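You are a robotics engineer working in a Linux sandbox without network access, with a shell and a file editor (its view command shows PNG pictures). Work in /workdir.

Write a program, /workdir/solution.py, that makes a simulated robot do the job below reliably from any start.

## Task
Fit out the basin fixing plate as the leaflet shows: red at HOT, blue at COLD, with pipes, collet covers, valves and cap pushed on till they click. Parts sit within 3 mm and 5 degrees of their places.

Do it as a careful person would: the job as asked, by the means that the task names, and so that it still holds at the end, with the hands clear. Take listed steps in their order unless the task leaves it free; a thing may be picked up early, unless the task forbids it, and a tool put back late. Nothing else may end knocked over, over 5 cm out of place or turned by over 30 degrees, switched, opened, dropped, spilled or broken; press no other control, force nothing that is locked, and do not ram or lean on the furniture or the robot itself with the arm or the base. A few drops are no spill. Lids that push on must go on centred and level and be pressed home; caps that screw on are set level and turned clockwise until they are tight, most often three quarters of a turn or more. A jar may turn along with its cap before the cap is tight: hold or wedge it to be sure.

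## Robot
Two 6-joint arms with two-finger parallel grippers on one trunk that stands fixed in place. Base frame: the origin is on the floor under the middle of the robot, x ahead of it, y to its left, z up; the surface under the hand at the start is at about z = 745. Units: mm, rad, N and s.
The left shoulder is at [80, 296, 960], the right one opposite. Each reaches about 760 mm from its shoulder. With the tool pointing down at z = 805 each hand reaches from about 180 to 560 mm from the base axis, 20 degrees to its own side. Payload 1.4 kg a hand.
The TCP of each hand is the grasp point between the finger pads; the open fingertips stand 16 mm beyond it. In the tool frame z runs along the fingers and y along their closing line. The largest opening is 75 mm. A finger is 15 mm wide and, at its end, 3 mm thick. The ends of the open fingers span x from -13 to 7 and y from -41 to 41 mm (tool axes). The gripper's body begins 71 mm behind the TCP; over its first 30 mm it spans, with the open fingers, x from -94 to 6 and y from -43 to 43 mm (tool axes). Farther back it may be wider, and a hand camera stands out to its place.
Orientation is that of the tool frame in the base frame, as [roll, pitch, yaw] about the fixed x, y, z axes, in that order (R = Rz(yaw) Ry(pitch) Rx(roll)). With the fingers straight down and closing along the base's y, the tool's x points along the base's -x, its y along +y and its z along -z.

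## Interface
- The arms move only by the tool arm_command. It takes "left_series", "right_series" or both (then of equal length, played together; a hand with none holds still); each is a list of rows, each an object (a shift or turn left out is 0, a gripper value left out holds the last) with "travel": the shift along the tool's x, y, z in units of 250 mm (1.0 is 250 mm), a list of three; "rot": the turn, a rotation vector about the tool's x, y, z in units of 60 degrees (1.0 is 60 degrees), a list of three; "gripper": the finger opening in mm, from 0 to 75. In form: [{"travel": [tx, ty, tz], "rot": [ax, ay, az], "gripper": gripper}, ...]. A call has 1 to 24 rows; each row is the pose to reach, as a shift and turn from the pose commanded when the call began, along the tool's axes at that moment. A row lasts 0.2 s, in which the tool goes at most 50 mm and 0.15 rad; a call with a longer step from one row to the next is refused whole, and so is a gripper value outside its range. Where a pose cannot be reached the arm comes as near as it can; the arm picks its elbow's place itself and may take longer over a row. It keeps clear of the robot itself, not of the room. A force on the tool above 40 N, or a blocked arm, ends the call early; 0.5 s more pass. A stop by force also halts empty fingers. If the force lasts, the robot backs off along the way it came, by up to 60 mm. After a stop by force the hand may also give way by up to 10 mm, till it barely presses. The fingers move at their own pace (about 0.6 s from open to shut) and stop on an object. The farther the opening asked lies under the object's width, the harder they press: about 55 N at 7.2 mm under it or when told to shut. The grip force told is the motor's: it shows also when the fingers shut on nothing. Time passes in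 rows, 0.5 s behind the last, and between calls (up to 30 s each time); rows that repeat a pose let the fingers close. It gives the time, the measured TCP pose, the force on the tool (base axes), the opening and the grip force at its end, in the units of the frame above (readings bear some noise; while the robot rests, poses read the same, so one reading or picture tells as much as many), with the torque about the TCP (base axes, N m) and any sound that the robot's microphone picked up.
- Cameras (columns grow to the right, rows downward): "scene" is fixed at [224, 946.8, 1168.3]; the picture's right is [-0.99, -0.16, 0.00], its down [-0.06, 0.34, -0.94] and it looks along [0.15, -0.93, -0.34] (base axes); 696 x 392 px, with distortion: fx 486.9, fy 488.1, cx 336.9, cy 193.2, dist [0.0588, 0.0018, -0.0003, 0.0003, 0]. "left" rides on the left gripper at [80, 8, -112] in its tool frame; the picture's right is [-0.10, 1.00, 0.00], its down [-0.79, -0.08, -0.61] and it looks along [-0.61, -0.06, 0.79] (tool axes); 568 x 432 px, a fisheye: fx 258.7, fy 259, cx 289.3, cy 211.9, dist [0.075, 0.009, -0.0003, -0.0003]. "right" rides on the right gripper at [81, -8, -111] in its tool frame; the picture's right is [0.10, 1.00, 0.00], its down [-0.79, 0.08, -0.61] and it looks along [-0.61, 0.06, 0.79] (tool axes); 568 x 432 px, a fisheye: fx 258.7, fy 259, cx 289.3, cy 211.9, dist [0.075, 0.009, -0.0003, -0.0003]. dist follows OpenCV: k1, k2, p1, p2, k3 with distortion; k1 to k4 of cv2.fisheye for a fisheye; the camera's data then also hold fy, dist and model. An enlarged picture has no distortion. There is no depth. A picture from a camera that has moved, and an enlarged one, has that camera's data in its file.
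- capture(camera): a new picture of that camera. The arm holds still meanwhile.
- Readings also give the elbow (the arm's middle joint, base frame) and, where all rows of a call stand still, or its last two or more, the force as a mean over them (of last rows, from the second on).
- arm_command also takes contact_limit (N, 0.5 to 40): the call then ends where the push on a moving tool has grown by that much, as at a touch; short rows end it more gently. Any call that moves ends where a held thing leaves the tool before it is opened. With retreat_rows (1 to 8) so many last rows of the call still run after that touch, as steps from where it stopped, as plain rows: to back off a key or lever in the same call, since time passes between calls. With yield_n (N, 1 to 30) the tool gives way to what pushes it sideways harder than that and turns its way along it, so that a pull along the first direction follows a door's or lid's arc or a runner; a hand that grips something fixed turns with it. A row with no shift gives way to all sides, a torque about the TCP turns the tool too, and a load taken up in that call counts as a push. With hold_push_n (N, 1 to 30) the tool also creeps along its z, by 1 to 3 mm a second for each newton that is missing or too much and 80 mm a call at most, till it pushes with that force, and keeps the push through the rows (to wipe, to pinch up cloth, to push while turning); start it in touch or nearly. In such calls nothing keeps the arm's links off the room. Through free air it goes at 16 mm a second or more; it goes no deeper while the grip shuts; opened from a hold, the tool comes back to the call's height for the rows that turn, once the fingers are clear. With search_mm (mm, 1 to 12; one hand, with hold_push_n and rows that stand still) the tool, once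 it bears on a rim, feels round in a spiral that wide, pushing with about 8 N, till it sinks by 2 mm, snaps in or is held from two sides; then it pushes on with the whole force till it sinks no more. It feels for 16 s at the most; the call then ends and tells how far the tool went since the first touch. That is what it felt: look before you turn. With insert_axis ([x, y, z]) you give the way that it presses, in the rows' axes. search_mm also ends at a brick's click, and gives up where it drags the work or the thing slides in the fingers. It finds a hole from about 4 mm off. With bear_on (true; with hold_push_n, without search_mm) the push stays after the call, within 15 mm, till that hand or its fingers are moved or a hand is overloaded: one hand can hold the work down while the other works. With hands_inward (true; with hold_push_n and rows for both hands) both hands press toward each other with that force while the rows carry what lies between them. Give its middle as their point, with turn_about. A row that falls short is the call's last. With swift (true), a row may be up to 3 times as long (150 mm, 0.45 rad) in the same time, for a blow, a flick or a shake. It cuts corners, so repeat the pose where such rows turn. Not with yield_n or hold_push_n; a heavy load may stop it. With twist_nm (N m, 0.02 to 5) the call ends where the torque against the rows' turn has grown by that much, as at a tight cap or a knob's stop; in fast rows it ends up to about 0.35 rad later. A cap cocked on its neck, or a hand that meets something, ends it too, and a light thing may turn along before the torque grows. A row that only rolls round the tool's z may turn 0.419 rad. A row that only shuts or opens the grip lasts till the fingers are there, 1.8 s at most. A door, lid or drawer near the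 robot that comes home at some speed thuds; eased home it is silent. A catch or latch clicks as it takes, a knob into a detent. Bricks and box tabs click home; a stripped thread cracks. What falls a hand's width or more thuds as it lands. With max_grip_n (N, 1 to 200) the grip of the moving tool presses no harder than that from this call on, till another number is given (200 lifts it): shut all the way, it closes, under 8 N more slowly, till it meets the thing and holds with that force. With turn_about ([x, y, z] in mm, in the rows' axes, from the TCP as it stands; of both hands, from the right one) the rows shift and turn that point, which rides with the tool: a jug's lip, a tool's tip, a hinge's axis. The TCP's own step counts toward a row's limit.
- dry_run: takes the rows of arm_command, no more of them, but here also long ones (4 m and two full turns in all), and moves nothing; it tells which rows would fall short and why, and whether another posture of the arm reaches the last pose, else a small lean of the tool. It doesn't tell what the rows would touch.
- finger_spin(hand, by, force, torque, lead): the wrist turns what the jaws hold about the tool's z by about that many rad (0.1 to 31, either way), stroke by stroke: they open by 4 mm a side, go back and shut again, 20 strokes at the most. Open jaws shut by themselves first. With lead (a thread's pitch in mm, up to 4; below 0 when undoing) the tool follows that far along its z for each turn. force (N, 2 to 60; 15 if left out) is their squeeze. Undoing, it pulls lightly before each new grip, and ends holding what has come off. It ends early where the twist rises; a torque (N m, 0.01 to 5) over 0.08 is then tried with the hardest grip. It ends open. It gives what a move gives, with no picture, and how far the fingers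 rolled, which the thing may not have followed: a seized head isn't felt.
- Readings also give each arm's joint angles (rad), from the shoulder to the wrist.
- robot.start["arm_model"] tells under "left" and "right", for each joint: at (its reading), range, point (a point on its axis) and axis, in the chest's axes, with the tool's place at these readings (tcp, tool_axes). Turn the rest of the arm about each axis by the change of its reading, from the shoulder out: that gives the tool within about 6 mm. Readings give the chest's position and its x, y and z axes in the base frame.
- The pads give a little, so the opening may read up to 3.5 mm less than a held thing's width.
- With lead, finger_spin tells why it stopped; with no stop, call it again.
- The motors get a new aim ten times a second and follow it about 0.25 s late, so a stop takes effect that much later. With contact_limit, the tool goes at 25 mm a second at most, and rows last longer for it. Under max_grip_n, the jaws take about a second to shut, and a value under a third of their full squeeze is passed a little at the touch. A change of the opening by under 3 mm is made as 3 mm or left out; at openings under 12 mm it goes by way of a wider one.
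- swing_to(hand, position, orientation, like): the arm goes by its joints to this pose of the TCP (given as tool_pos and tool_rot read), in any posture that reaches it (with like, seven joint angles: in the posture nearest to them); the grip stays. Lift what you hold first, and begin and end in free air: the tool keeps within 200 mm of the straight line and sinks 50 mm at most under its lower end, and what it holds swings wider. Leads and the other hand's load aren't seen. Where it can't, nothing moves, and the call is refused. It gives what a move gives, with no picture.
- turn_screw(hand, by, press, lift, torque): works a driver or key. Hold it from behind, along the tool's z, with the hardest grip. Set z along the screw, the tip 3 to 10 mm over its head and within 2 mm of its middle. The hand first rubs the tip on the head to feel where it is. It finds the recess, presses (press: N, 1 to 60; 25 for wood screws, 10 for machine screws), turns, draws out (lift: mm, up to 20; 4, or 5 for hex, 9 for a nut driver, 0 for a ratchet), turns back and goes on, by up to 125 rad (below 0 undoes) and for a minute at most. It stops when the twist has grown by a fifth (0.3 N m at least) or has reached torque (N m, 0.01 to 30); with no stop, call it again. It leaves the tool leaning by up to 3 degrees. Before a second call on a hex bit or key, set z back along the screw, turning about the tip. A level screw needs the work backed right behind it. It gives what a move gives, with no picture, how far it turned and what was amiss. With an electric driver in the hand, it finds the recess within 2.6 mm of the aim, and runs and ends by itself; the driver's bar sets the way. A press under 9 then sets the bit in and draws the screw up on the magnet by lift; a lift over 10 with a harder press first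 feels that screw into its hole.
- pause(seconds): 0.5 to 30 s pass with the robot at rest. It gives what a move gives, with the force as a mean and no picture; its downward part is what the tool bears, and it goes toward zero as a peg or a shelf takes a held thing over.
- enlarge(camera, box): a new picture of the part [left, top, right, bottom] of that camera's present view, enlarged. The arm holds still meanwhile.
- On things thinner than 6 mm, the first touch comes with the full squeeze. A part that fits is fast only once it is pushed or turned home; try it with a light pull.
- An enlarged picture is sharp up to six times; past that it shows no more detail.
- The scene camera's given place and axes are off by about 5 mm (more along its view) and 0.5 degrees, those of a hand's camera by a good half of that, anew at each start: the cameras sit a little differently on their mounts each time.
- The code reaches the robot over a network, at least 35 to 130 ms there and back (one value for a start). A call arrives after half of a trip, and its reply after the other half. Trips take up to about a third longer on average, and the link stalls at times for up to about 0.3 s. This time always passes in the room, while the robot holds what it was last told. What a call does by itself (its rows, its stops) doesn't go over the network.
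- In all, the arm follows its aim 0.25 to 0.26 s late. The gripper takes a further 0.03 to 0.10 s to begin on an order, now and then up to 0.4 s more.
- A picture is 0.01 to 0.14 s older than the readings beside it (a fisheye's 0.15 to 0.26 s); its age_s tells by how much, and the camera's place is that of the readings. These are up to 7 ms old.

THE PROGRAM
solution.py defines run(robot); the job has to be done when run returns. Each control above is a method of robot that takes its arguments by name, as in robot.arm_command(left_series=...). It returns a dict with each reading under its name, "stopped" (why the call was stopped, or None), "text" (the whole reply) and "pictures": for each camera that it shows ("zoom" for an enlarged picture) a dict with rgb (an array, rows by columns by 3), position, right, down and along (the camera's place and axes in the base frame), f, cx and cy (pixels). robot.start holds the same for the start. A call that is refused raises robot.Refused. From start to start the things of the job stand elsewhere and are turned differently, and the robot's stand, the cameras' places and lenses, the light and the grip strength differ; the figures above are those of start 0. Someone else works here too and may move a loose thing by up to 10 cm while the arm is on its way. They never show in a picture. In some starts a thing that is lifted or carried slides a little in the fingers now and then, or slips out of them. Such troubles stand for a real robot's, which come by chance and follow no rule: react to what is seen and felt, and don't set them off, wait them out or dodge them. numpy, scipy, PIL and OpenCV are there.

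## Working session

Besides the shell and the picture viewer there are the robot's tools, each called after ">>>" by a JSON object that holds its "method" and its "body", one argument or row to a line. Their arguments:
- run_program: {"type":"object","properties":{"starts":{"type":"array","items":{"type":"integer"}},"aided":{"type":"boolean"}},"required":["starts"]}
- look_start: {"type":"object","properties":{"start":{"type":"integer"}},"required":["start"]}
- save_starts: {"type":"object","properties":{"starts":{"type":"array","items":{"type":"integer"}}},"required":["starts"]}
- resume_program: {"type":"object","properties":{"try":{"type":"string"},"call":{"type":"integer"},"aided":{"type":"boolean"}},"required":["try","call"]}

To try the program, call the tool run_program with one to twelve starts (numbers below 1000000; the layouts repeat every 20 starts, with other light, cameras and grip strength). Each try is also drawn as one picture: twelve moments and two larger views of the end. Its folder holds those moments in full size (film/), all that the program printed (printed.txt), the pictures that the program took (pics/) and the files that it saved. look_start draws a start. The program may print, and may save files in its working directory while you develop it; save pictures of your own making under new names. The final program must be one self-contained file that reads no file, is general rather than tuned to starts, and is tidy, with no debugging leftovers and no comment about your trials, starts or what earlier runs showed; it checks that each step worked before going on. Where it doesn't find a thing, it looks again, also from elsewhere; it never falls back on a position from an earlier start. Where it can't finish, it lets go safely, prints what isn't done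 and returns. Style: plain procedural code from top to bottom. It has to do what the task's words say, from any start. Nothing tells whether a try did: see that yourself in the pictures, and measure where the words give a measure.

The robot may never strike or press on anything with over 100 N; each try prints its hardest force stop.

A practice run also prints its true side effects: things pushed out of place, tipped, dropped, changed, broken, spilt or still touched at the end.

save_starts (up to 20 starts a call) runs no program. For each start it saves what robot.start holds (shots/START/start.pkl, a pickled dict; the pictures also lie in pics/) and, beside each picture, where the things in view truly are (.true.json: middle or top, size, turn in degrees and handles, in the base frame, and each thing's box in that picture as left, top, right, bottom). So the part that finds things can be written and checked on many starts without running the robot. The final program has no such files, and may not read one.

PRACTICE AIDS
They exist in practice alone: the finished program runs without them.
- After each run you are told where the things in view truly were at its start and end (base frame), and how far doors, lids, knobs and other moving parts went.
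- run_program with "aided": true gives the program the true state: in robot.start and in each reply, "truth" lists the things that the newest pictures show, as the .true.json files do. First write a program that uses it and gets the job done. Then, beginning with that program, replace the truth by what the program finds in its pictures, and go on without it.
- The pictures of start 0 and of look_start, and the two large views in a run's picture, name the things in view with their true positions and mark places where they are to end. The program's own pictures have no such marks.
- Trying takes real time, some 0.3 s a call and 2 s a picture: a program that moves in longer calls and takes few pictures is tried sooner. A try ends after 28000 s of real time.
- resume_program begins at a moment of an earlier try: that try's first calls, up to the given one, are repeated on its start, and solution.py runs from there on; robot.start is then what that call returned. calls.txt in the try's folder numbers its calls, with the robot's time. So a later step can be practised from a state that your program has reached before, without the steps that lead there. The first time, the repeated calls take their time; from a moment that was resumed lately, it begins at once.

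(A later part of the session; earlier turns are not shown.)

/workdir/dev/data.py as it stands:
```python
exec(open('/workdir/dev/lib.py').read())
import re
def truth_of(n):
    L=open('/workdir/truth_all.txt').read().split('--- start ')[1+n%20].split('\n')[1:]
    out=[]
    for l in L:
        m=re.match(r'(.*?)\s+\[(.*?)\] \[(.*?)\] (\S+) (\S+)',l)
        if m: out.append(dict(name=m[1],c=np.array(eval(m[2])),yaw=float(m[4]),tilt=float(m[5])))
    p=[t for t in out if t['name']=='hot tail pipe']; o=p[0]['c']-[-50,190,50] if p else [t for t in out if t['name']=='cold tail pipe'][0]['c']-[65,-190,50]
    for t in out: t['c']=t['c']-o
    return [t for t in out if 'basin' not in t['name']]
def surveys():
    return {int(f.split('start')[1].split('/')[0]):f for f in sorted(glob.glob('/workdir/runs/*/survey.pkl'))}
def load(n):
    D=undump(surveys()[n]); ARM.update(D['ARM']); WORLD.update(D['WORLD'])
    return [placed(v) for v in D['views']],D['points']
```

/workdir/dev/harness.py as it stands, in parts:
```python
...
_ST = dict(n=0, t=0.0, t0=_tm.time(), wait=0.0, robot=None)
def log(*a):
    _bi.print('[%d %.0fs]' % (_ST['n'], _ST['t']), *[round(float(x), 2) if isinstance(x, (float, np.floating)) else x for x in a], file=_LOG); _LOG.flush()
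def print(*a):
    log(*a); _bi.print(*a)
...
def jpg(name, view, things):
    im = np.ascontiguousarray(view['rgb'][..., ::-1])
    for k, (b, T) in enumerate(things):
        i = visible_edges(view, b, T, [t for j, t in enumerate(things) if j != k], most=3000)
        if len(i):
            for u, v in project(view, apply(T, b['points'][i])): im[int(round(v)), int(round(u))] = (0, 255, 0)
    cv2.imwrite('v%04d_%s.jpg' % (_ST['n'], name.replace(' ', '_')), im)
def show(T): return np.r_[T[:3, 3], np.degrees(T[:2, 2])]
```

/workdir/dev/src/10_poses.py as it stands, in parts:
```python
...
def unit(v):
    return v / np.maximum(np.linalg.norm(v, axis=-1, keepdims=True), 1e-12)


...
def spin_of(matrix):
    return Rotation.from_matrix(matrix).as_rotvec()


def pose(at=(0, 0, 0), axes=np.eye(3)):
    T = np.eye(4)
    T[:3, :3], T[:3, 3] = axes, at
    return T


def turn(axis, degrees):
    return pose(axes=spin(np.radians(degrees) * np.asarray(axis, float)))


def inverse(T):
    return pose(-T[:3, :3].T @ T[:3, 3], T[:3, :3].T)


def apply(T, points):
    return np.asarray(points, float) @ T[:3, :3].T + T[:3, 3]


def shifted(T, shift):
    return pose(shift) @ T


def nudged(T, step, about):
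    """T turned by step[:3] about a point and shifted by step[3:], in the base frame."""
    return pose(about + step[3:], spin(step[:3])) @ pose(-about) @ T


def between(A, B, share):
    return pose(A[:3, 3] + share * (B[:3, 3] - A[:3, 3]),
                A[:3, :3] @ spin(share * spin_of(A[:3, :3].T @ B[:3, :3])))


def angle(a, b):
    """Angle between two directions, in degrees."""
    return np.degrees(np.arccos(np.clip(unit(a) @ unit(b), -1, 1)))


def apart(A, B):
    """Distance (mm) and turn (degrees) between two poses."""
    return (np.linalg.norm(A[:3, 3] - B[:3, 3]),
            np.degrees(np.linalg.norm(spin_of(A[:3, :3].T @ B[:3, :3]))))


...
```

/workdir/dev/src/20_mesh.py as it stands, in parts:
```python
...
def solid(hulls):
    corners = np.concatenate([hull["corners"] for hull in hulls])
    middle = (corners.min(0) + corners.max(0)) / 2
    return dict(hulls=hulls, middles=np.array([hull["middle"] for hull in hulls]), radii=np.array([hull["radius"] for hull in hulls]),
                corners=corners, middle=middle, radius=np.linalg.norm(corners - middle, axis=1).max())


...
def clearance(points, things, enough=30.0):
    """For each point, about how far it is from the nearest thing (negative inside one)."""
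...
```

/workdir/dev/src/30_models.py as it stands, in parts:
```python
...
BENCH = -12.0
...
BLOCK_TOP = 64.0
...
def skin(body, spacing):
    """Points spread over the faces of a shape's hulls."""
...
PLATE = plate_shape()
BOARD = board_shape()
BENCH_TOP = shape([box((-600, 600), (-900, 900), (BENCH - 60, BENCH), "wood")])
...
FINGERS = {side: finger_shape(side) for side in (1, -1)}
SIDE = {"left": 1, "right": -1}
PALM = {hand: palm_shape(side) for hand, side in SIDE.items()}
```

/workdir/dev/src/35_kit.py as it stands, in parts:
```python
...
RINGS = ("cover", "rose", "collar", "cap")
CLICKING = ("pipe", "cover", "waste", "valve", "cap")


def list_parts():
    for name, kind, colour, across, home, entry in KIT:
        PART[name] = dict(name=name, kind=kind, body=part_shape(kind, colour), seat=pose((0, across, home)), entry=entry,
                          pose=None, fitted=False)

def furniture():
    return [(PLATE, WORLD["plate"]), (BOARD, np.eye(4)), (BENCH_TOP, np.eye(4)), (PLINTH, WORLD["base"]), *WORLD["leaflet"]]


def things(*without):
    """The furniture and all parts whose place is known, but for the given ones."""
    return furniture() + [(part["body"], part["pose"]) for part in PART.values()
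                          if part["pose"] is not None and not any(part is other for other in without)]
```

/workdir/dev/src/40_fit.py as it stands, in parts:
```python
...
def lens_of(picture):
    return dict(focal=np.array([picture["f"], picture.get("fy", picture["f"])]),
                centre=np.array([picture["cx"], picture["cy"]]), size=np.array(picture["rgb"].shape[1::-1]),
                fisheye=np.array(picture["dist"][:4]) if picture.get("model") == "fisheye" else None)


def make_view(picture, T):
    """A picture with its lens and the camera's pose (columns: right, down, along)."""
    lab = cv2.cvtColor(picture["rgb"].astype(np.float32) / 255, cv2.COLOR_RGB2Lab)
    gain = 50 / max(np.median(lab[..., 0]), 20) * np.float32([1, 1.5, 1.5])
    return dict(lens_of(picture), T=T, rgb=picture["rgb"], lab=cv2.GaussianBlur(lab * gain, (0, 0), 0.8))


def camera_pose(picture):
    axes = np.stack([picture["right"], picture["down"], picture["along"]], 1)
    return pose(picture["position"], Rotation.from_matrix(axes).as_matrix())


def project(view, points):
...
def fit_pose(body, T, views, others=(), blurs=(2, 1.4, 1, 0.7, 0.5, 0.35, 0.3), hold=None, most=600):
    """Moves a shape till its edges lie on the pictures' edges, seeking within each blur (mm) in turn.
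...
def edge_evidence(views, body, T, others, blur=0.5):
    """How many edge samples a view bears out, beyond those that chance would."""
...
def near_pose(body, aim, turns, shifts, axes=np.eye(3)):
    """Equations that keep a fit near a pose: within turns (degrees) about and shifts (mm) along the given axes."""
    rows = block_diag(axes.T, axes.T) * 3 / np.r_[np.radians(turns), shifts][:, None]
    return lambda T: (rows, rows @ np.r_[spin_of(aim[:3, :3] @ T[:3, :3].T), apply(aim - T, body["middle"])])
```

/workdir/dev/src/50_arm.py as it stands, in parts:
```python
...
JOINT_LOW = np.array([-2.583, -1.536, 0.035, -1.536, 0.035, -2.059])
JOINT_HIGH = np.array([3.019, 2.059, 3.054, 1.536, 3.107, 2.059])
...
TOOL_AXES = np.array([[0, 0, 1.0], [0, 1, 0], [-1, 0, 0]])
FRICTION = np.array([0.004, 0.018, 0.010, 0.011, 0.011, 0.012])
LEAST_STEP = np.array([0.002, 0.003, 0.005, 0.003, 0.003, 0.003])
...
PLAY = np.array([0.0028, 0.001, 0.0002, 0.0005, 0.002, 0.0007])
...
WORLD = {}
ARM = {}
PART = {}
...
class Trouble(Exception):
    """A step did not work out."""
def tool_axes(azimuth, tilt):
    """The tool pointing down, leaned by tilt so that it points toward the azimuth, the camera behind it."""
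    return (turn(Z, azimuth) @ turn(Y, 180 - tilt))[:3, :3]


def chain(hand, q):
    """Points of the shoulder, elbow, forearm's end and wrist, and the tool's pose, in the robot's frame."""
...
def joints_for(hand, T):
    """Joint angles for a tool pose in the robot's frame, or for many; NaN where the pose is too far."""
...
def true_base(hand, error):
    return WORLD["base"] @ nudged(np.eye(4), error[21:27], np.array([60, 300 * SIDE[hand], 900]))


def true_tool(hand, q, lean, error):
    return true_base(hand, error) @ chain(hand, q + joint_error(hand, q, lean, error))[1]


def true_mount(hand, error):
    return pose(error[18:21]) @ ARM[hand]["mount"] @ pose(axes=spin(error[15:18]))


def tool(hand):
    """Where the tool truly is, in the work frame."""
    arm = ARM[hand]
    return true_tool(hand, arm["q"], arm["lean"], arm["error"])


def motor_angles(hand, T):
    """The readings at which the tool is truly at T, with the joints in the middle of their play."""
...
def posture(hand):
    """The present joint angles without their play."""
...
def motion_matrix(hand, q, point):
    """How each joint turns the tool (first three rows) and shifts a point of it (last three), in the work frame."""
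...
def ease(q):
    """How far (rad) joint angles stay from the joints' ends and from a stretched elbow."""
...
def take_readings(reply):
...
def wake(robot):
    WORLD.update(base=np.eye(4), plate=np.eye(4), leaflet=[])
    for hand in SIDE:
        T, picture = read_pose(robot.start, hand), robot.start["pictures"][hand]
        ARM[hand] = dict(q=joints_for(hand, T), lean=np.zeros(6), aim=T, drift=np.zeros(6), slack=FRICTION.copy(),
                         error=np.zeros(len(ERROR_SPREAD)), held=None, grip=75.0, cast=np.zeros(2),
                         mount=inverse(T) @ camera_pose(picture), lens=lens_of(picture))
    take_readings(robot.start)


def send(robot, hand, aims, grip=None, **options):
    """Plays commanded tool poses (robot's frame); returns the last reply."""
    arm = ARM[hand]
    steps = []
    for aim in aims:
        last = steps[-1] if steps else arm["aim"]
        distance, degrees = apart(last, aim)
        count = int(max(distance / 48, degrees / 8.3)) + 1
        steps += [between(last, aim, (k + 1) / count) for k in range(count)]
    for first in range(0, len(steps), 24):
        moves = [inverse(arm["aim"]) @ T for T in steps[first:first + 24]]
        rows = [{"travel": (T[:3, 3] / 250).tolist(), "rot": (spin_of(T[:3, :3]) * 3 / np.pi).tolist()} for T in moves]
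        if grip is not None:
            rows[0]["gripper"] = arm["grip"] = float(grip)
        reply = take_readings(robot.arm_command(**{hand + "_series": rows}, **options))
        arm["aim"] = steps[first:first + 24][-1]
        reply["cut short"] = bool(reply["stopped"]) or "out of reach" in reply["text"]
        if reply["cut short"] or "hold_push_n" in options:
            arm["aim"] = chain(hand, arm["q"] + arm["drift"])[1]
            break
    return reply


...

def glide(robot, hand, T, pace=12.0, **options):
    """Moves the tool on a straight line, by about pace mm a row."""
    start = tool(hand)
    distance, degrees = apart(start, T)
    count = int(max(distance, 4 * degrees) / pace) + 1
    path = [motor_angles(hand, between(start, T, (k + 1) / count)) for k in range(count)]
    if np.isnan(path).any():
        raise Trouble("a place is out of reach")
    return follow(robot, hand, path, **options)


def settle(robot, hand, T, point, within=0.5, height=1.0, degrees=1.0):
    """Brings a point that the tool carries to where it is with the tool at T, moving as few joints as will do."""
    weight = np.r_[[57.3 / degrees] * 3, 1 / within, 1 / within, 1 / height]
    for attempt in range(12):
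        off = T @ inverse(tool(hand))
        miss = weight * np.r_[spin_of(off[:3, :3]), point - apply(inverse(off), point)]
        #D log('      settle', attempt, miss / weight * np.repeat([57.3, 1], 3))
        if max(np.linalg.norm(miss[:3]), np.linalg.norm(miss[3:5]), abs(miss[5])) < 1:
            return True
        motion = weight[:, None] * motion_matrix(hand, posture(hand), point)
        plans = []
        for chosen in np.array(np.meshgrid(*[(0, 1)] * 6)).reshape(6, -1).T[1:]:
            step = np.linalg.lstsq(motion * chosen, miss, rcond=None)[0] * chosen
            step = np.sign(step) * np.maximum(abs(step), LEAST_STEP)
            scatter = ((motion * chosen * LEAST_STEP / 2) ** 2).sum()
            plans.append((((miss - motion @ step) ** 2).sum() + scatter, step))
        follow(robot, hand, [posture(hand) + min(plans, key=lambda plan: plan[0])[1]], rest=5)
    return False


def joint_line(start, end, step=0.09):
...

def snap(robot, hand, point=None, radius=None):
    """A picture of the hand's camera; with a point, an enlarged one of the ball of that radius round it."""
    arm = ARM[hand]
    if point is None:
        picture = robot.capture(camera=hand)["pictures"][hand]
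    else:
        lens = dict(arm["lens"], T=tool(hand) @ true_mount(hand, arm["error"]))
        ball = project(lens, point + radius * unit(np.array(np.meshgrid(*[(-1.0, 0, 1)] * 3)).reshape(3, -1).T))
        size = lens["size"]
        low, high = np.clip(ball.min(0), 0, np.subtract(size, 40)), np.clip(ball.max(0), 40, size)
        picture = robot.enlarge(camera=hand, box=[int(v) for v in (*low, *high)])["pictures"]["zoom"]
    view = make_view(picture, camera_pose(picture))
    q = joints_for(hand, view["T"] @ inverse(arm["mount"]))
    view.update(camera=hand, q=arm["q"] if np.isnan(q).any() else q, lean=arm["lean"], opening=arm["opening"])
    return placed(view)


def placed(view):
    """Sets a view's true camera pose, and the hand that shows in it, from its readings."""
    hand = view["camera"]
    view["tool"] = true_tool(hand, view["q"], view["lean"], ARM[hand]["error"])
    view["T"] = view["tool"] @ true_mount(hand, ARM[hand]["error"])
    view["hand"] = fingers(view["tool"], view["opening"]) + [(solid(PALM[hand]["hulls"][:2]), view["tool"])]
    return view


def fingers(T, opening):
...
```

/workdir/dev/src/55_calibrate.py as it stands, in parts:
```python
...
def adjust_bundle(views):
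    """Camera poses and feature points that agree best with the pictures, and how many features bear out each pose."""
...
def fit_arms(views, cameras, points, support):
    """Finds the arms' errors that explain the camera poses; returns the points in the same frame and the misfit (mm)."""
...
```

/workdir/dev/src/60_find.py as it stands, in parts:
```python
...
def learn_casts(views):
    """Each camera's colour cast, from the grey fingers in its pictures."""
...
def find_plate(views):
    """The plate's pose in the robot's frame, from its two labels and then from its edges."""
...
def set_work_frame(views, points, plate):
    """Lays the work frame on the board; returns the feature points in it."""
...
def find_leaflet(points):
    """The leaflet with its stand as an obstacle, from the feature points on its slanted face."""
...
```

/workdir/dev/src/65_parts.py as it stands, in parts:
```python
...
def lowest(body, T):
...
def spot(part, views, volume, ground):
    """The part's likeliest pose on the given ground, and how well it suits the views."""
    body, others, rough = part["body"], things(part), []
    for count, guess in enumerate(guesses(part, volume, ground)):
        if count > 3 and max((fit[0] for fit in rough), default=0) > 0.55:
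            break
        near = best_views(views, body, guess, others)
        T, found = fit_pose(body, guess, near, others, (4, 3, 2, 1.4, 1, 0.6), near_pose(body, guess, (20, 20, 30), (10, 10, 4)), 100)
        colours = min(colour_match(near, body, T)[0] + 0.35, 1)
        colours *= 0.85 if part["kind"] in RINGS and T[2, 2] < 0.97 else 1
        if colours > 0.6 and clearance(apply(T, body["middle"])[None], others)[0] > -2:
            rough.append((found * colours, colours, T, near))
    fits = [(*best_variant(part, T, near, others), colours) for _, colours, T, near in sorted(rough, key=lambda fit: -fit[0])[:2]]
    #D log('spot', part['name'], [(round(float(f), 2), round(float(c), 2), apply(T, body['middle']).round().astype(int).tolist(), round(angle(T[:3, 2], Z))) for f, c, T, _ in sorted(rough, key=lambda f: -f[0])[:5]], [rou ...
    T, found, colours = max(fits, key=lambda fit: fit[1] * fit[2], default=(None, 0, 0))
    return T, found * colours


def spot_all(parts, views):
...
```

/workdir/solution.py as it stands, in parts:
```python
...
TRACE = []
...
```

```bash
cd /workdir
python3 - <<'E'
s=open('dev/src/65_parts.py').read()
s=s.replace('''        if colours > 0.6 and clearance(apply(T, body["middle"])[None], others)[0] > -2:''','''        middle = apply(T, body["middle"])[None]
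        if colours > 0.6 and clearance(middle, others)[0] > -2 and clearance(middle, WORLD["leaflet"])[0] > 20:''')
open('dev/src/65_parts.py','w').write(s)

s=open('dev/src/50_arm.py').read()
s=s.replace('''    WORLD.update(base=np.eye(4), plate=np.eye(4), leaflet=[])
''','''    scene = robot.start["pictures"]["scene"]
    WORLD.update(base=np.eye(4), plate=np.eye(4), leaflet=[], scene=dict(lens_of(scene), T=camera_pose(scene)), clicks=0)
''')
s=s.replace("held=None, grip=75.0, cast=np.zeros(2),","part=None, held=None, load=0.0, astray=False, cast=np.zeros(2),")
s=s.replace('''rows[0]["gripper"] = arm["grip"] = float(grip)''','''rows[0]["gripper"] = float(grip)''')
a=s.index('def send('); b=s.index('def glide(')
s=s[:a]+'''def send(robot, hand, aims, grip=None):
    """Plays commanded tool poses (robot's frame); tells whether they ran to their end."""
    arm = ARM[hand]
    steps = []
    for aim in aims:
        last = steps[-1] if steps else arm["aim"]
        distance, degrees = apart(last, aim)
        count = int(max(distance / 48, degrees / 8.3)) + 1
        steps += [between(last, aim, (k + 1) / count) for k in range(count)]
    for first in range(0, len(steps), 24):
        moves = [inverse(arm["aim"]) @ T for T in steps[first:first + 24]]
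        rows = [{"travel": (T[:3, 3] / 250).tolist(), "rot": (spin_of(T[:3, :3]) * 3 / np.pi).tolist()} for T in moves]
        if grip is not None:
            rows[0]["gripper"] = float(grip)
        reply = take_readings(robot.arm_command(**{hand + "_series": rows}))
        arm["aim"] = steps[first:first + 24][-1]
        WORLD["clicks"] += any(word in line for line in reply["text"].splitlines() if "heard" in line for word in ("snap", "click"))
        if reply["stopped"] or "out of reach" in reply["text"]:
            arm.update(aim=chain(hand, arm["q"] + arm["drift"])[1], astray=True)
            return False
    return True


def regain_aim(robot, hand):
    """After a stop the commanded pose is known only roughly; in free air this sets it anew."""
    arm = ARM[hand]
    try:
        take_readings(robot.swing_to(hand=hand, position=arm["aim"][:3, 3].tolist(), like=np.insert(arm["q"], 2, 0).tolist(),
                                     orientation=Rotation.from_matrix(arm["aim"][:3, :3]).as_euler("xyz").tolist()))
        arm.update(astray=False, drift=np.zeros(6))
    except robot.Refused:
        pass


def give(hand, q, force, point=np.zeros(3)):
    """How far the joints' aims have to lie beyond q for a point of the tool to push with a force (N, work frame)."""
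    T = true_tool(hand, q, 0, ARM[hand]["error"])
    return motion_matrix(hand, q, apply(T, point))[3:].T @ force / 1000 / STIFFNESS


def follow(robot, hand, path, rest=4, grip=None, free=True):
    """Takes the joints through a list of postures, aiming ahead of each joint by what its friction, play and load take."""
    arm = ARM[hand]
    start = last = posture(hand)
    centre = apply(arm["held"], arm["part"]["body"]["middle"]) if arm["part"] else np.zeros(3)
    sag = [give(hand, q, arm["load"] * Z, centre) if arm["load"] else 0 for q in [start, *path]]
    way, aims = np.zeros(6), []
    lag = np.nan_to_num(joints_for(hand, arm["aim"]) - arm["q"] - arm["drift"] - sag[0])
    still = arm["q"] + 0.7 * lag.clip(-arm["slack"], arm["slack"])
    for q, extra in zip(path, sag[1:]):
        moving = abs(q - last) > 0.0015
        way, last = np.where(moving, np.sign(q - last), way), np.where(moving, q, last)
        aims.append(chain(hand, np.where(way == 0, still, q + way * (arm["slack"] + PLAY)) + arm["drift"] + extra)[1])
    #D before = arm["q"], lag
    done = send(robot, hand, aims + aims[-1:] * rest, grip)
    #D TRACE.append(dict(n=_ST['n'], hand=hand, start=before[0], lag0=before[1], want=path[-1] - start, way=way, q=arm["q"], aim=joints_for(hand, aims[-1]), miss=path[-1] - posture(hand), drift=arm["drift"], force=arm["force"], done=done, free=free, rest=rest, rows=len(path), part=arm["part"] and arm["part"]["kind"], unit=give(hand, path[-1], Z, centre), load=arm["load"]))
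    if done:
        went = abs(posture(hand) - start) > 0.001
        arm["lean"] = np.where(went & (abs(path[-1] - start) > 0.02), way, arm["lean"])
        if free and rest:
            arm["drift"] = arm["drift"] + 0.6 * abs(way) * (path[-1] - posture(hand)).clip(-0.03, 0.03)
    if arm["part"] and arm["opening"] < WIDTH[arm["part"]["kind"]] - 7:
        raise Trouble(f"the {arm['part']['name']} slipped out of the fingers")
    return done


'''+s[b:]
s=s.replace("def glide(robot, hand, T, pace=12.0, **options):","def glide(robot, hand, T, pace=8.0, **options):")
s=s.replace("def settle(robot, hand, T, point, within=0.5, height=1.0, degrees=1.0):","def settle(robot, hand, T, point, within=0.5, height=1.0, degrees=1.0, tries=12):").replace("for attempt in range(12):","for attempt in range(tries):")
s=s.replace("FRICTION = np","STIFFNESS = np.array([80, 80, 80, 10, 10, 10.0])\nFRICTION = np")
a=s.index('def snap('); b=s.index('def placed(')
s=s[:a]+'''def snap(robot, camera, point=None, radius=None):
    """A picture of a camera; with a point, an enlarged one of the ball of that radius round it."""
    arm = ARM.get(camera)
    if point is None:
        picture = robot.capture(camera=camera)["pictures"][camera]
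    else:
        lens = dict(arm["lens"], T=tool(camera) @ true_mount(camera, arm["error"])) if arm else WORLD["scene"]
        ball = project(lens, point + radius * unit(np.array(np.meshgrid(*[(-1.0, 0, 1)] * 3)).reshape(3, -1).T))
        size = lens["size"]
        low, high = np.clip(ball.min(0), 0, np.subtract(size, 40)), np.clip(ball.max(0), 40, size)
        picture = robot.enlarge(camera=camera, box=[int(v) for v in (*low, *high)])["pictures"]["zoom"]
    view = dict(make_view(picture, camera_pose(picture)), camera=camera)
    if not arm:
        hands = [thing for hand in ARM for thing in fingers(tool(hand), ARM[hand]["opening"]) + [(PALM[hand], tool(hand))]]
        return dict(view, T=WORLD["scene"]["T"], hand=hands)
    q = joints_for(camera, view["T"] @ inverse(arm["mount"]))
    return placed(dict(view, q=arm["q"] if np.isnan(q).any() else q, lean=arm["lean"], opening=arm["opening"]))


'''+s[b:]
open('dev/src/50_arm.py','w').write(s)

s=open('dev/src/35_kit.py').read()
s=s.replace('''CLICKING = ("pipe", "cover", "waste", "valve", "cap")
''','''CLICKING = ("pipe", "cover", "waste", "valve", "cap")
# Across the grip (mm), the height of the grip above the foot (mm) and the weight (N).
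WIDTH = dict(pipe=15, cover=30, waste=32, patch=12, rose=50, collar=56, valve=33.4, cap=41)
GRIP_HEIGHT = dict(pipe=66, cover=0, waste=70, rose=0, collar=0, valve=54, cap=11)
WEIGHT = dict(pipe=0.1, cover=0.05, waste=0.2, patch=2.0, rose=0.2, collar=0.15, valve=1.0, cap=0.1)
''')
s=s.replace('''def furniture():''','''def seat_of(part):
    return WORLD["plate"] @ part["seat"]


def furniture():''')
open('dev/src/35_kit.py','w').write(s)
E
cat > dev/src/70_survey.py <<'E'


# ---------------------------------------------------------------- the first look round

PARKED = np.array([-0.9, -0.3, 1.7, 1.1, 1.57, 0])
# For the left hand, in the robot's frame: the tool's place, azimuth, tilt and roll.
LOOKS = [(380, 330, 960, 10, 0, 0), (470, 400, 910, 15, 10, -50), (500, 300, 930, 0, 15, 45), (510, 170, 920, -15, 15, 0),
         (520, 60, 930, -30, 35, 0), (450, 60, 930, -65, 25, -40), (400, 80, 920, -25, 5, 60), (330, 150, 880, -20, 10, -60),
         (400, 230, 930, 30, 30, 20), (300, 300, 1000, 0, 25, 0)]


def look_postures(hand, shift):
    side = SIDE[hand]
    postures = [joints_for(hand, pose(np.add((x, y, z), shift) * (1, side, 1), tool_axes(side * azimuth, tilt)) @ turn(Z, side * roll))
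                for x, y, z, azimuth, tilt, roll in LOOKS]
    return [q for q in postures if ease(q) > 0]


def aim_scene_camera(robot):
    """Corrects the scene camera's pose by the plate in its picture."""
    scene, plate = WORLD["scene"], WORLD["plate"]
    scene["T"] = WORLD["base"] @ scene["T"]
    view, axes = snap(robot, "scene", apply(plate, PLATE["middle"]), 150), scene["T"][:3, :3]
    starts = [shifted(plate, axes @ (right, down, 0)) for right in range(-24, 25, 4) for down in range(-24, 25, 4)]
    fits = [fit_pose(PLATE, T, [view], things()[1:], (2, 2, 1.4, 1, 1, 0.7, 0.5, 0.4), near_pose(PLATE, T, (0.5, 0.5, 1), (8, 8, 15), axes))
            for T in sorted(starts, key=lambda T: edge_evidence([view], PLATE, T, [], 1.5))[-4:]]
    T, found = max(fits, key=lambda fit: fit[1])
    scene.update(T=plate @ inverse(T) @ scene["T"], sure=found > 0.35)
    #D log('scene', [round(float(f[1]), 2) for f in fits], axes.T @ (T[:3, 3] - plate[:3, 3]), np.degrees(spin_of(T[:3, :3])) * 10); jpg('scene', view, [(PLATE, T)])


def survey(robot):
    """Looks round with both hands, learns the arms' errors and finds the plate, the leaflet and the parts."""
    views = []
    for hand in SIDE:
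        follow(robot, hand, joint_line(posture(hand), PARKED), rest=0)
    for shift in ((0, 0, 0), (-25, -20, 25)):
        for hand in SIDE:
            for q in look_postures(hand, shift):
                follow(robot, hand, joint_line(posture(hand), q))
                views.append(snap(robot, hand))
            follow(robot, hand, joint_line(posture(hand), PARKED), rest=0)
        points, misfit = fit_arms(views, *adjust_bundle(views))
        #D log('misfit', misfit)
        learn_casts(views)
        plate = find_plate(views)
        if plate is not None:
            WORLD["leaflet"] = find_leaflet(set_work_frame(views, points, plate))
            spot_all(list(PART.values()), views)
            aim_scene_camera(robot)
            return
    raise Trouble("the fixing plate was not found")
E
cat > dev/src/75_plan.py <<'E'


# ---------------------------------------------------------------- planning grips and ways

TIP = 10.5
STAND_OFF = 45.0
SPINS = 24
PATCH_PITCH = 24.0
FINGER_SKIN = {side: skin(FINGERS[side], 5) for side in (1, -1)}
PALM_SKIN = {hand: skin(PALM[hand], 12) for hand in SIDE}


def room(hand, q, opening, obstacles, load=None):
    """The least gap (mm) that a posture leaves round the arm and the points it carries; less counts the farther from the tips."""
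    T, links = true_tool(hand, q, 0, ARM[hand]["error"]), apply(WORLD["base"], chain(hand, q)[0][1:])
    points = np.vstack([FINGER_SKIN[side] + side * opening / 2 * Y for side in (1, -1)] + [PALM_SKIN[hand]])
    points = points if load is None else np.vstack([points, load])
    gaps = clearance(apply(T, points), obstacles, 32) - 0.03 * (np.linalg.norm(points * (1, 0, 1) - TIP * Z, axis=1) - 15).clip(0)
    arm = np.vstack([np.linspace(links[0], links[1], 8), np.linspace(links[1], links[2], 3)])
    return min(gaps.min(), clearance(arm, obstacles, 70).min() - 38)


def travel(robot, hand, goal, grip=None):
    """Takes the arm by its joints to a posture or a tool pose, over whatever is in the way."""
    arm, obstacles = ARM[hand], things()
    start, goal = posture(hand), goal if goal.ndim == 1 else motor_angles(hand, goal)
    if ease(goal) < 0:
        raise Trouble("a place is out of reach")
    load = apply(arm["held"], skin(arm["part"]["body"], 8)) if arm["part"] else None
    opening = max(arm["opening"], grip or 0)
    ends = [room(hand, q, opening, obstacles, load) for q in (start, goal)]

    def spare(corners):
        least = 99.0
        for a, b in zip(corners, corners[1:]):
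            for q in np.linspace(a, b, int(abs(b - a).max() / 0.05) + 2)[1:]:
                wanted = min(18, *(0.7 * gap + 40 * abs(q - end).max() for gap, end in zip(ends, (start, goal))))
                least = min(least, room(hand, q, opening, obstacles, load) - wanted)
                if least < -10:
                    return least
        return least

    def raised(q, by):
        return np.clip(q - by * np.array([0, 1, -0.25 * (by > 0.2), 0, 0, 0]), JOINT_LOW + 0.05, JOINT_HIGH - 0.05)

    rises = sorted(((a, b) for a in (0, 0.15, 0.3, 0.5, 0.8) for b in (0, 0.15, 0.3, 0.5, 0.8)), key=sum)
    best, most = None, -10
    for a, b in rises:
        corners = [start] + [raised(q, by) for q, by in ((start, a), (goal, b)) if by] + [goal]
        gap = spare(corners)
        if gap > most:
            best, most = corners, gap
        if gap >= 0:
            break
    #D log('   travel', hand, (a, b), most, np.array(ends))
    if best is None:
        raise Trouble("no way is free for the arm")
    if not follow(robot, hand, [q for a, b in zip(best, best[1:]) for q in joint_line(a, b)], grip=grip):
        raise Trouble("the arm was stopped on its way")


def grasps(kind):
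    """Tool poses in a part's frame. Round parts are taken across, at each lean from SPINS sides; the patch by a long edge."""
    if kind == "patch":
        return np.array([turn(Z, side) @ pose((-39, along, 6)) @ turn(Z, slant) @ turn(Y, 90) @ turn(Z, roll)
                         for side in (0, 180) for along in range(-60, 61, 15) for slant in range(-30, 31, 10) for roll in (90, -90)])
    result = []
    for lean in np.arange(-30, 46, 7.5) if kind in RINGS else np.arange(-75, 76, 7.5):
        height = max(GRIP_HEIGHT[kind], 1.6 + 5.5 * np.cos(np.radians(lean)) + 6.2 * abs(np.sin(np.radians(lean))))
        result += [pose(height * Z, tool_axes(360 * k / SPINS, lean)) @ pose(-TIP * Z) for k in range(SPINS)]
    return np.array(result)


def reach_pose(part, T, grasp):
    """The tool's pose for taking a part at T. For the patch it is pitched, so that the hand's body clears the bench."""
    if part["kind"] != "patch" or T[2, 3] > BLOCK_TOP - 10:
        return T @ grasp
    edge = apply(T @ grasp, -6 * Z)
    along = T[:3, 1] * np.sign(T[:3, 0] @ (T @ grasp)[:3, 2])
    return nudged(T @ grasp, np.r_[np.radians(PATCH_PITCH) * along, 4 * Z], edge)


def opening_for(part, taking):
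    return min(WIDTH[part["kind"]] + (20 if taking else 12), 75)


def rise_for(part, T):
    """How far a part at T has to be lifted straight up to be free."""
    if on_its_axis(part, T):
        return max(part["entry"] - T[2, 3], 0) + 30
    return 60.0 if part["kind"] == "patch" else 42.0


def on_its_axis(part, T):
    local = inverse(seat_of(part)) @ T
    return np.hypot(*local[:2, 3]) < 4 and local[2, 2] > 0.98 and -4 < local[2, 3] < part["entry"] - part["seat"][2, 3] - 1


def grip_room(hand, part, T, grasp, taking, obstacles):
    """The room to spare (mm) for coming to a part at T, and for lifting it from there; below zero if there is none."""
    at, opening, spare = reach_pose(part, T, grasp), opening_for(part, taking), 4.0
    rise, sideways = rise_for(part, T), part["kind"] == "patch"
    checks = [(at, opening, 0.7), (shifted(at, 3 * Z), opening, 3.5 - 2 * sideways)]
    checks += [(at @ pose(-back * Z), opening, 3.5 - 2 * sideways) for back in (15, 30, STAND_OFF)]
    checks += [(shifted(at, up * Z), WIDTH[part["kind"]], 3.5) for up in np.linspace(rise / 3, rise, 3)]
    for k, (place, width, wanted) in enumerate(checks):
        q = motor_angles(hand, place)
        gap = room(hand, q, width, obstacles) - wanted if ease(q) > 0.04 else -1
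        if gap < 0:
            return gap
        spare = min(spare, gap) if k and width == opening and wanted == 3.5 else spare
    return spare


def free_spots(part, avoid):
    """Level places in front of the robot with nothing near them."""
    grid = apply(WORLD["base"], np.c_[np.mgrid[270:500:20, -440:441:20].reshape(2, -1).T, np.zeros(12 * 45)])
    others, spots = things(part), []
    inward = np.minimum(140 - abs(grid[:, 0] + 20), 440 - abs(grid[:, 1]))
    grid[:, 2] = np.where(inward > 0, 0, BENCH)
    tall = [(solid(body["hulls"][1:]), T) if body is BOARD else (body, T) for body, T in others if body is not BENCH_TOP]
    gap = np.minimum(clearance(grid + 6 * Z, tall, 110), np.linalg.norm(grid[:, None, :2] - avoid[:, :2], axis=2).min(1))
    level = abs(inward) > (24 if part["body"]["radius"] < 30 else 36)
    for k in np.argsort(-gap):
        if level[k] and gap[k] > 52 and all(np.linalg.norm(grid[k] - other) > 55 for other in spots):
            spots.append(grid[k])
    return spots[:36]


def stopovers(part, avoid):
    """Poses in which a part can be set down on its way: each with whether it may be turned about its axis, and a cost."""
    kind, result = part["kind"], []
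    lying = [turn(Y, 85) @ turn(Z, roll) for roll in (90, -90)] if kind == "valve" else [turn(Y, 90)]
    for spot_at in free_spots(part, avoid) if kind != "patch" else ():
        if kind != "pipe":
            result.append((pose(spot_at), True, 0.0))
        if kind not in RINGS and part["pose"][2, 2] < 0.7:
            for T in (turn(Z, yaw) @ rest for yaw in range(0, 360, 30) for rest in lying):
                result.append((shifted(T, spot_at - apply(T, part["body"]["middle"]) * (1, 1, 0) - lowest(part["body"], T) * Z), False, 1.0))
    return result


def grip_costs(part, T, options):
    """For each hand and grasp of a part at T, a cost by the arm's posture; infinite where it cannot be."""
    tools = np.array([reach_pose(part, T, grasp) for grasp in options]) if part["kind"] == "patch" else T @ options
    outline = np.array([(-94, 0, -58, 1), (97, 0, -112, 1), (0, 43, -71, 1), (0, -43, -71, 1)], float)
    above = (tools[:, 2] @ outline.T).min(1) > BENCH
    costs = np.full((2, len(options)), np.inf)
    for k, hand in enumerate(SIDE):
        error = ARM[hand]["error"]
        q = joints_for(hand, inverse(true_base(hand, error)) @ tools[above]) - error[:6]
        cost = 4 * (0.35 - ease(q)).clip(0) + 0.3 * (q[:, 4] - np.pi / 2) ** 2 + 0.05 * q[:, 5] ** 2
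        costs[k, above] = np.where(ease(q) > 0.07, cost, np.inf)
    closing_slope, tilt = abs(tools[:, 2, 1]), np.arccos(-tools[:, 2, 2].clip(-1, 1))
    return costs + (0 if part["kind"] == "patch" else 3 * closing_slope ** 2 + 0.5 * tilt ** 2)


def plan(part, obstacles, avoid=None):
    """The first leg (hand, grasp, where to) of the cheapest way to get a part to its seat, or None.

    With points to avoid, the goal is any free spot away from them. The legs between go by stopovers.
    """
    kind, options = part["kind"], grasps(part["kind"])
    seats = [(seat_of(part) @ turn(Z, yaw), kind not in ("valve", "patch"), 0.0) for yaw in ((0, 180) if kind == "patch" else (0,))]
    between_legs = [] if on_its_axis(part, part["pose"]) else stopovers(part, np.full((1, 3), 1e4) if avoid is None else avoid)
    places = [(part["pose"], False, 0.0)] + (seats if avoid is None else []) + between_legs
    last_goal = len(seats) if avoid is None else len(places) - 1
    costs = np.stack([grip_costs(part, T, options) + extra for T, _, extra in places], 1)
    lean = np.degrees(np.arccos(-options[:, 2, 2].clip(-1, 1)))
    if kind == "patch":
        costs[:, 0] += (options[:, 1, 3] / 60) ** 2 + 2 * options[:, 1, 2] ** 2
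    elif avoid is None and kind in CLICKING:
        costs[:, 1] += (lean / 45) ** 2 + np.where(lean > 46, 4 if kind != "valve" and between_legs else np.inf, 0)
    index = np.arange(len(options))
    nodes = [(p, k) for p, (_, round_, _) in enumerate(places) for k in range(SPINS if round_ else 1)]
    place = np.array([p for p, _ in nodes])
    grasp = np.array([index - index % SPINS + (index + k) % SPINS if k else index for _, k in nodes])
    goals, checked = (place > 0) & (place <= last_goal), np.zeros(costs.shape, bool)

    def check(h, p, g):
        if not checked[h, p, g] and np.isfinite(costs[h, p, g]):
            spare = grip_room(list(SIDE)[h], part, places[p][0], options[g], p == 0 or p > last_goal, obstacles)
            costs[h, p, g] += np.inf if spare < 0 else 0.3 * (4 - spare)
        checked[h, p, g] = True

    for h, p, g in np.argwhere(np.isfinite(costs[:, :1 + len(seats) * (avoid is None)])):
        check(h, p, g)
    for _ in range(150):
        table = costs[:, place[:, None], grasp]
        to_go = np.where(goals, 0, np.inf)
        for _ in range(3):
            holding = (table + to_go[:, None])[:, 1:].min(1)
            to_go = np.where(goals, 0, 3 + (table + holding[:, None]).min((0, 2)))
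        if not np.isfinite(to_go[0]):
            return None
        node, legs = 0, []
        while not goals[node]:
            h, g = np.unravel_index((table[:, node] + holding).argmin(), holding.shape)
            after = 1 + (table[h, 1:, g] + to_go[1:]).argmin()
            legs, node = legs + [(h, g, node, after)], after
        steps = [(h, place[n], grasp[n, g]) for h, g, *ends in legs for n in ends]
        if all(checked[step] for step in steps):
            break
        for step in steps:
            check(*step)
    h, g, _, after = legs[0]
    #D log('plan', part['name'], to_go[0], [(list(SIDE)[h], round(lean[g] * np.sign(options[g, 2, 0] * -1 + 1e-9)), 'seat' if goals[b] and avoid is None else (places[place[b]][0][:3, 3].round().astype(int).tolist(), round(angle(places[place[b]][0][:3, 2], Z)))) for h, g, a, b in legs], 'spots', len(places))
    return list(SIDE)[h], options[g], places[place[after]][0] @ turn(Z, 360 * nodes[after][1] / SPINS)
E
cat > dev/p2.py <<'E'
exec(open('/workdir/dev/data.py').read())
import time
for n in [int(a) for a in sys.argv[1:]]:
    D=pickle.load(open('/tmp/parts_%d.pkl'%n,'rb')); ARM.update(D['ARM']);WORLD.update(D['WORLD']);PART.update(D['PART']); print('== start',n,WORLD['base'][:3,3])
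    for p in PART.values():
        for k in range(4):
            t=time.time(); r=plan(p,things(p))
            if r is None:
                print('   NONE',p['name'],show(p['pose']) if 0 else p['pose'][:3,3],p['pose'][:3,2],'%.0fs'%(time.time()-t)); break
            if time.time()-t>8: print('   slow %.0f'%(time.time()-t))
            p['pose']=r[2]
            break
        p['pose']=seat_of(p)
E
python3 dev/p2.py 0 23 | cut -c1-200
```

```text
== start 0 [-522.05  -68.47 -759.19]
plan red pipe 3.411015955879156 [('left', 23, 'seat')] spots 2
plan blue pipe 4.1175053963641775 [('right', 38, 'seat')] spots 2
plan red collet cover 5.874679860033445 [('left', 45, 'seat')] spots 33
plan blue collet cover 4.647161247237465 [('right', 30, 'seat')] spots 38
   NONE waste pipe [  40.73 -212.     15.02] [ 0.9  -0.44  0.01] 2s
   NONE patch [ 60.25 290.89  17.87] [-0.01 -0.    1.  ] 6s
plan hot rose 4.736738271197315 [('left', 23, 'seat')] spots 38
plan cold rose 5.027492254292497 [('left', 38, 'seat')] spots 38
plan collar 4.93260160904997 [('left', 30, 'seat')] spots 38
   NONE red valve [-153.22  291.62   13.93] [-0.98 -0.12 -0.15] 1s
plan blue valve 6.919219516991641 [('right', -38, 'seat')] spots 627
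plan cap 5.556217451630048 [('right', 45, 'seat')] spots 35
== start 23 [-525.09   29.88 -759.09]
plan red pipe 3.6494565465401143 [('left', 23, 'seat')] spots 2
plan blue pipe 3.724649140522356 [('right', 30, 'seat')] spots 2
plan red collet cover 4.976545077746635 [('right', 38, 'seat')] spots 30
plan blue collet cover 4.244939153359638 [('right', 23, 'seat')] spots 28
   NONE waste pipe [  37.54 -319.07   13.39] [0.9  0.43 0.03] 3s
plan patch 5.146063438892149 [('left', 90, 'seat')] spots 3
plan hot rose 4.82196406426433 [('left', 30, 'seat')] spots 33
plan cold rose 4.808794737852748 [('right', 23, 'seat')] spots 31
plan collar 4.8630453277838805 [('right', 30, 'seat')] spots 30
plan red valve 7.812528793385326 [('left', 60, ([-25, 291, 0], 0)), ('left', 30, 'seat')] spots 552
   NONE blue valve [ -70.68 -371.68    9.68] [ 0.97 -0.17  0.14] 1s
plan cap 4.535485172665133 [('right', 38, 'seat')] spots 33
```

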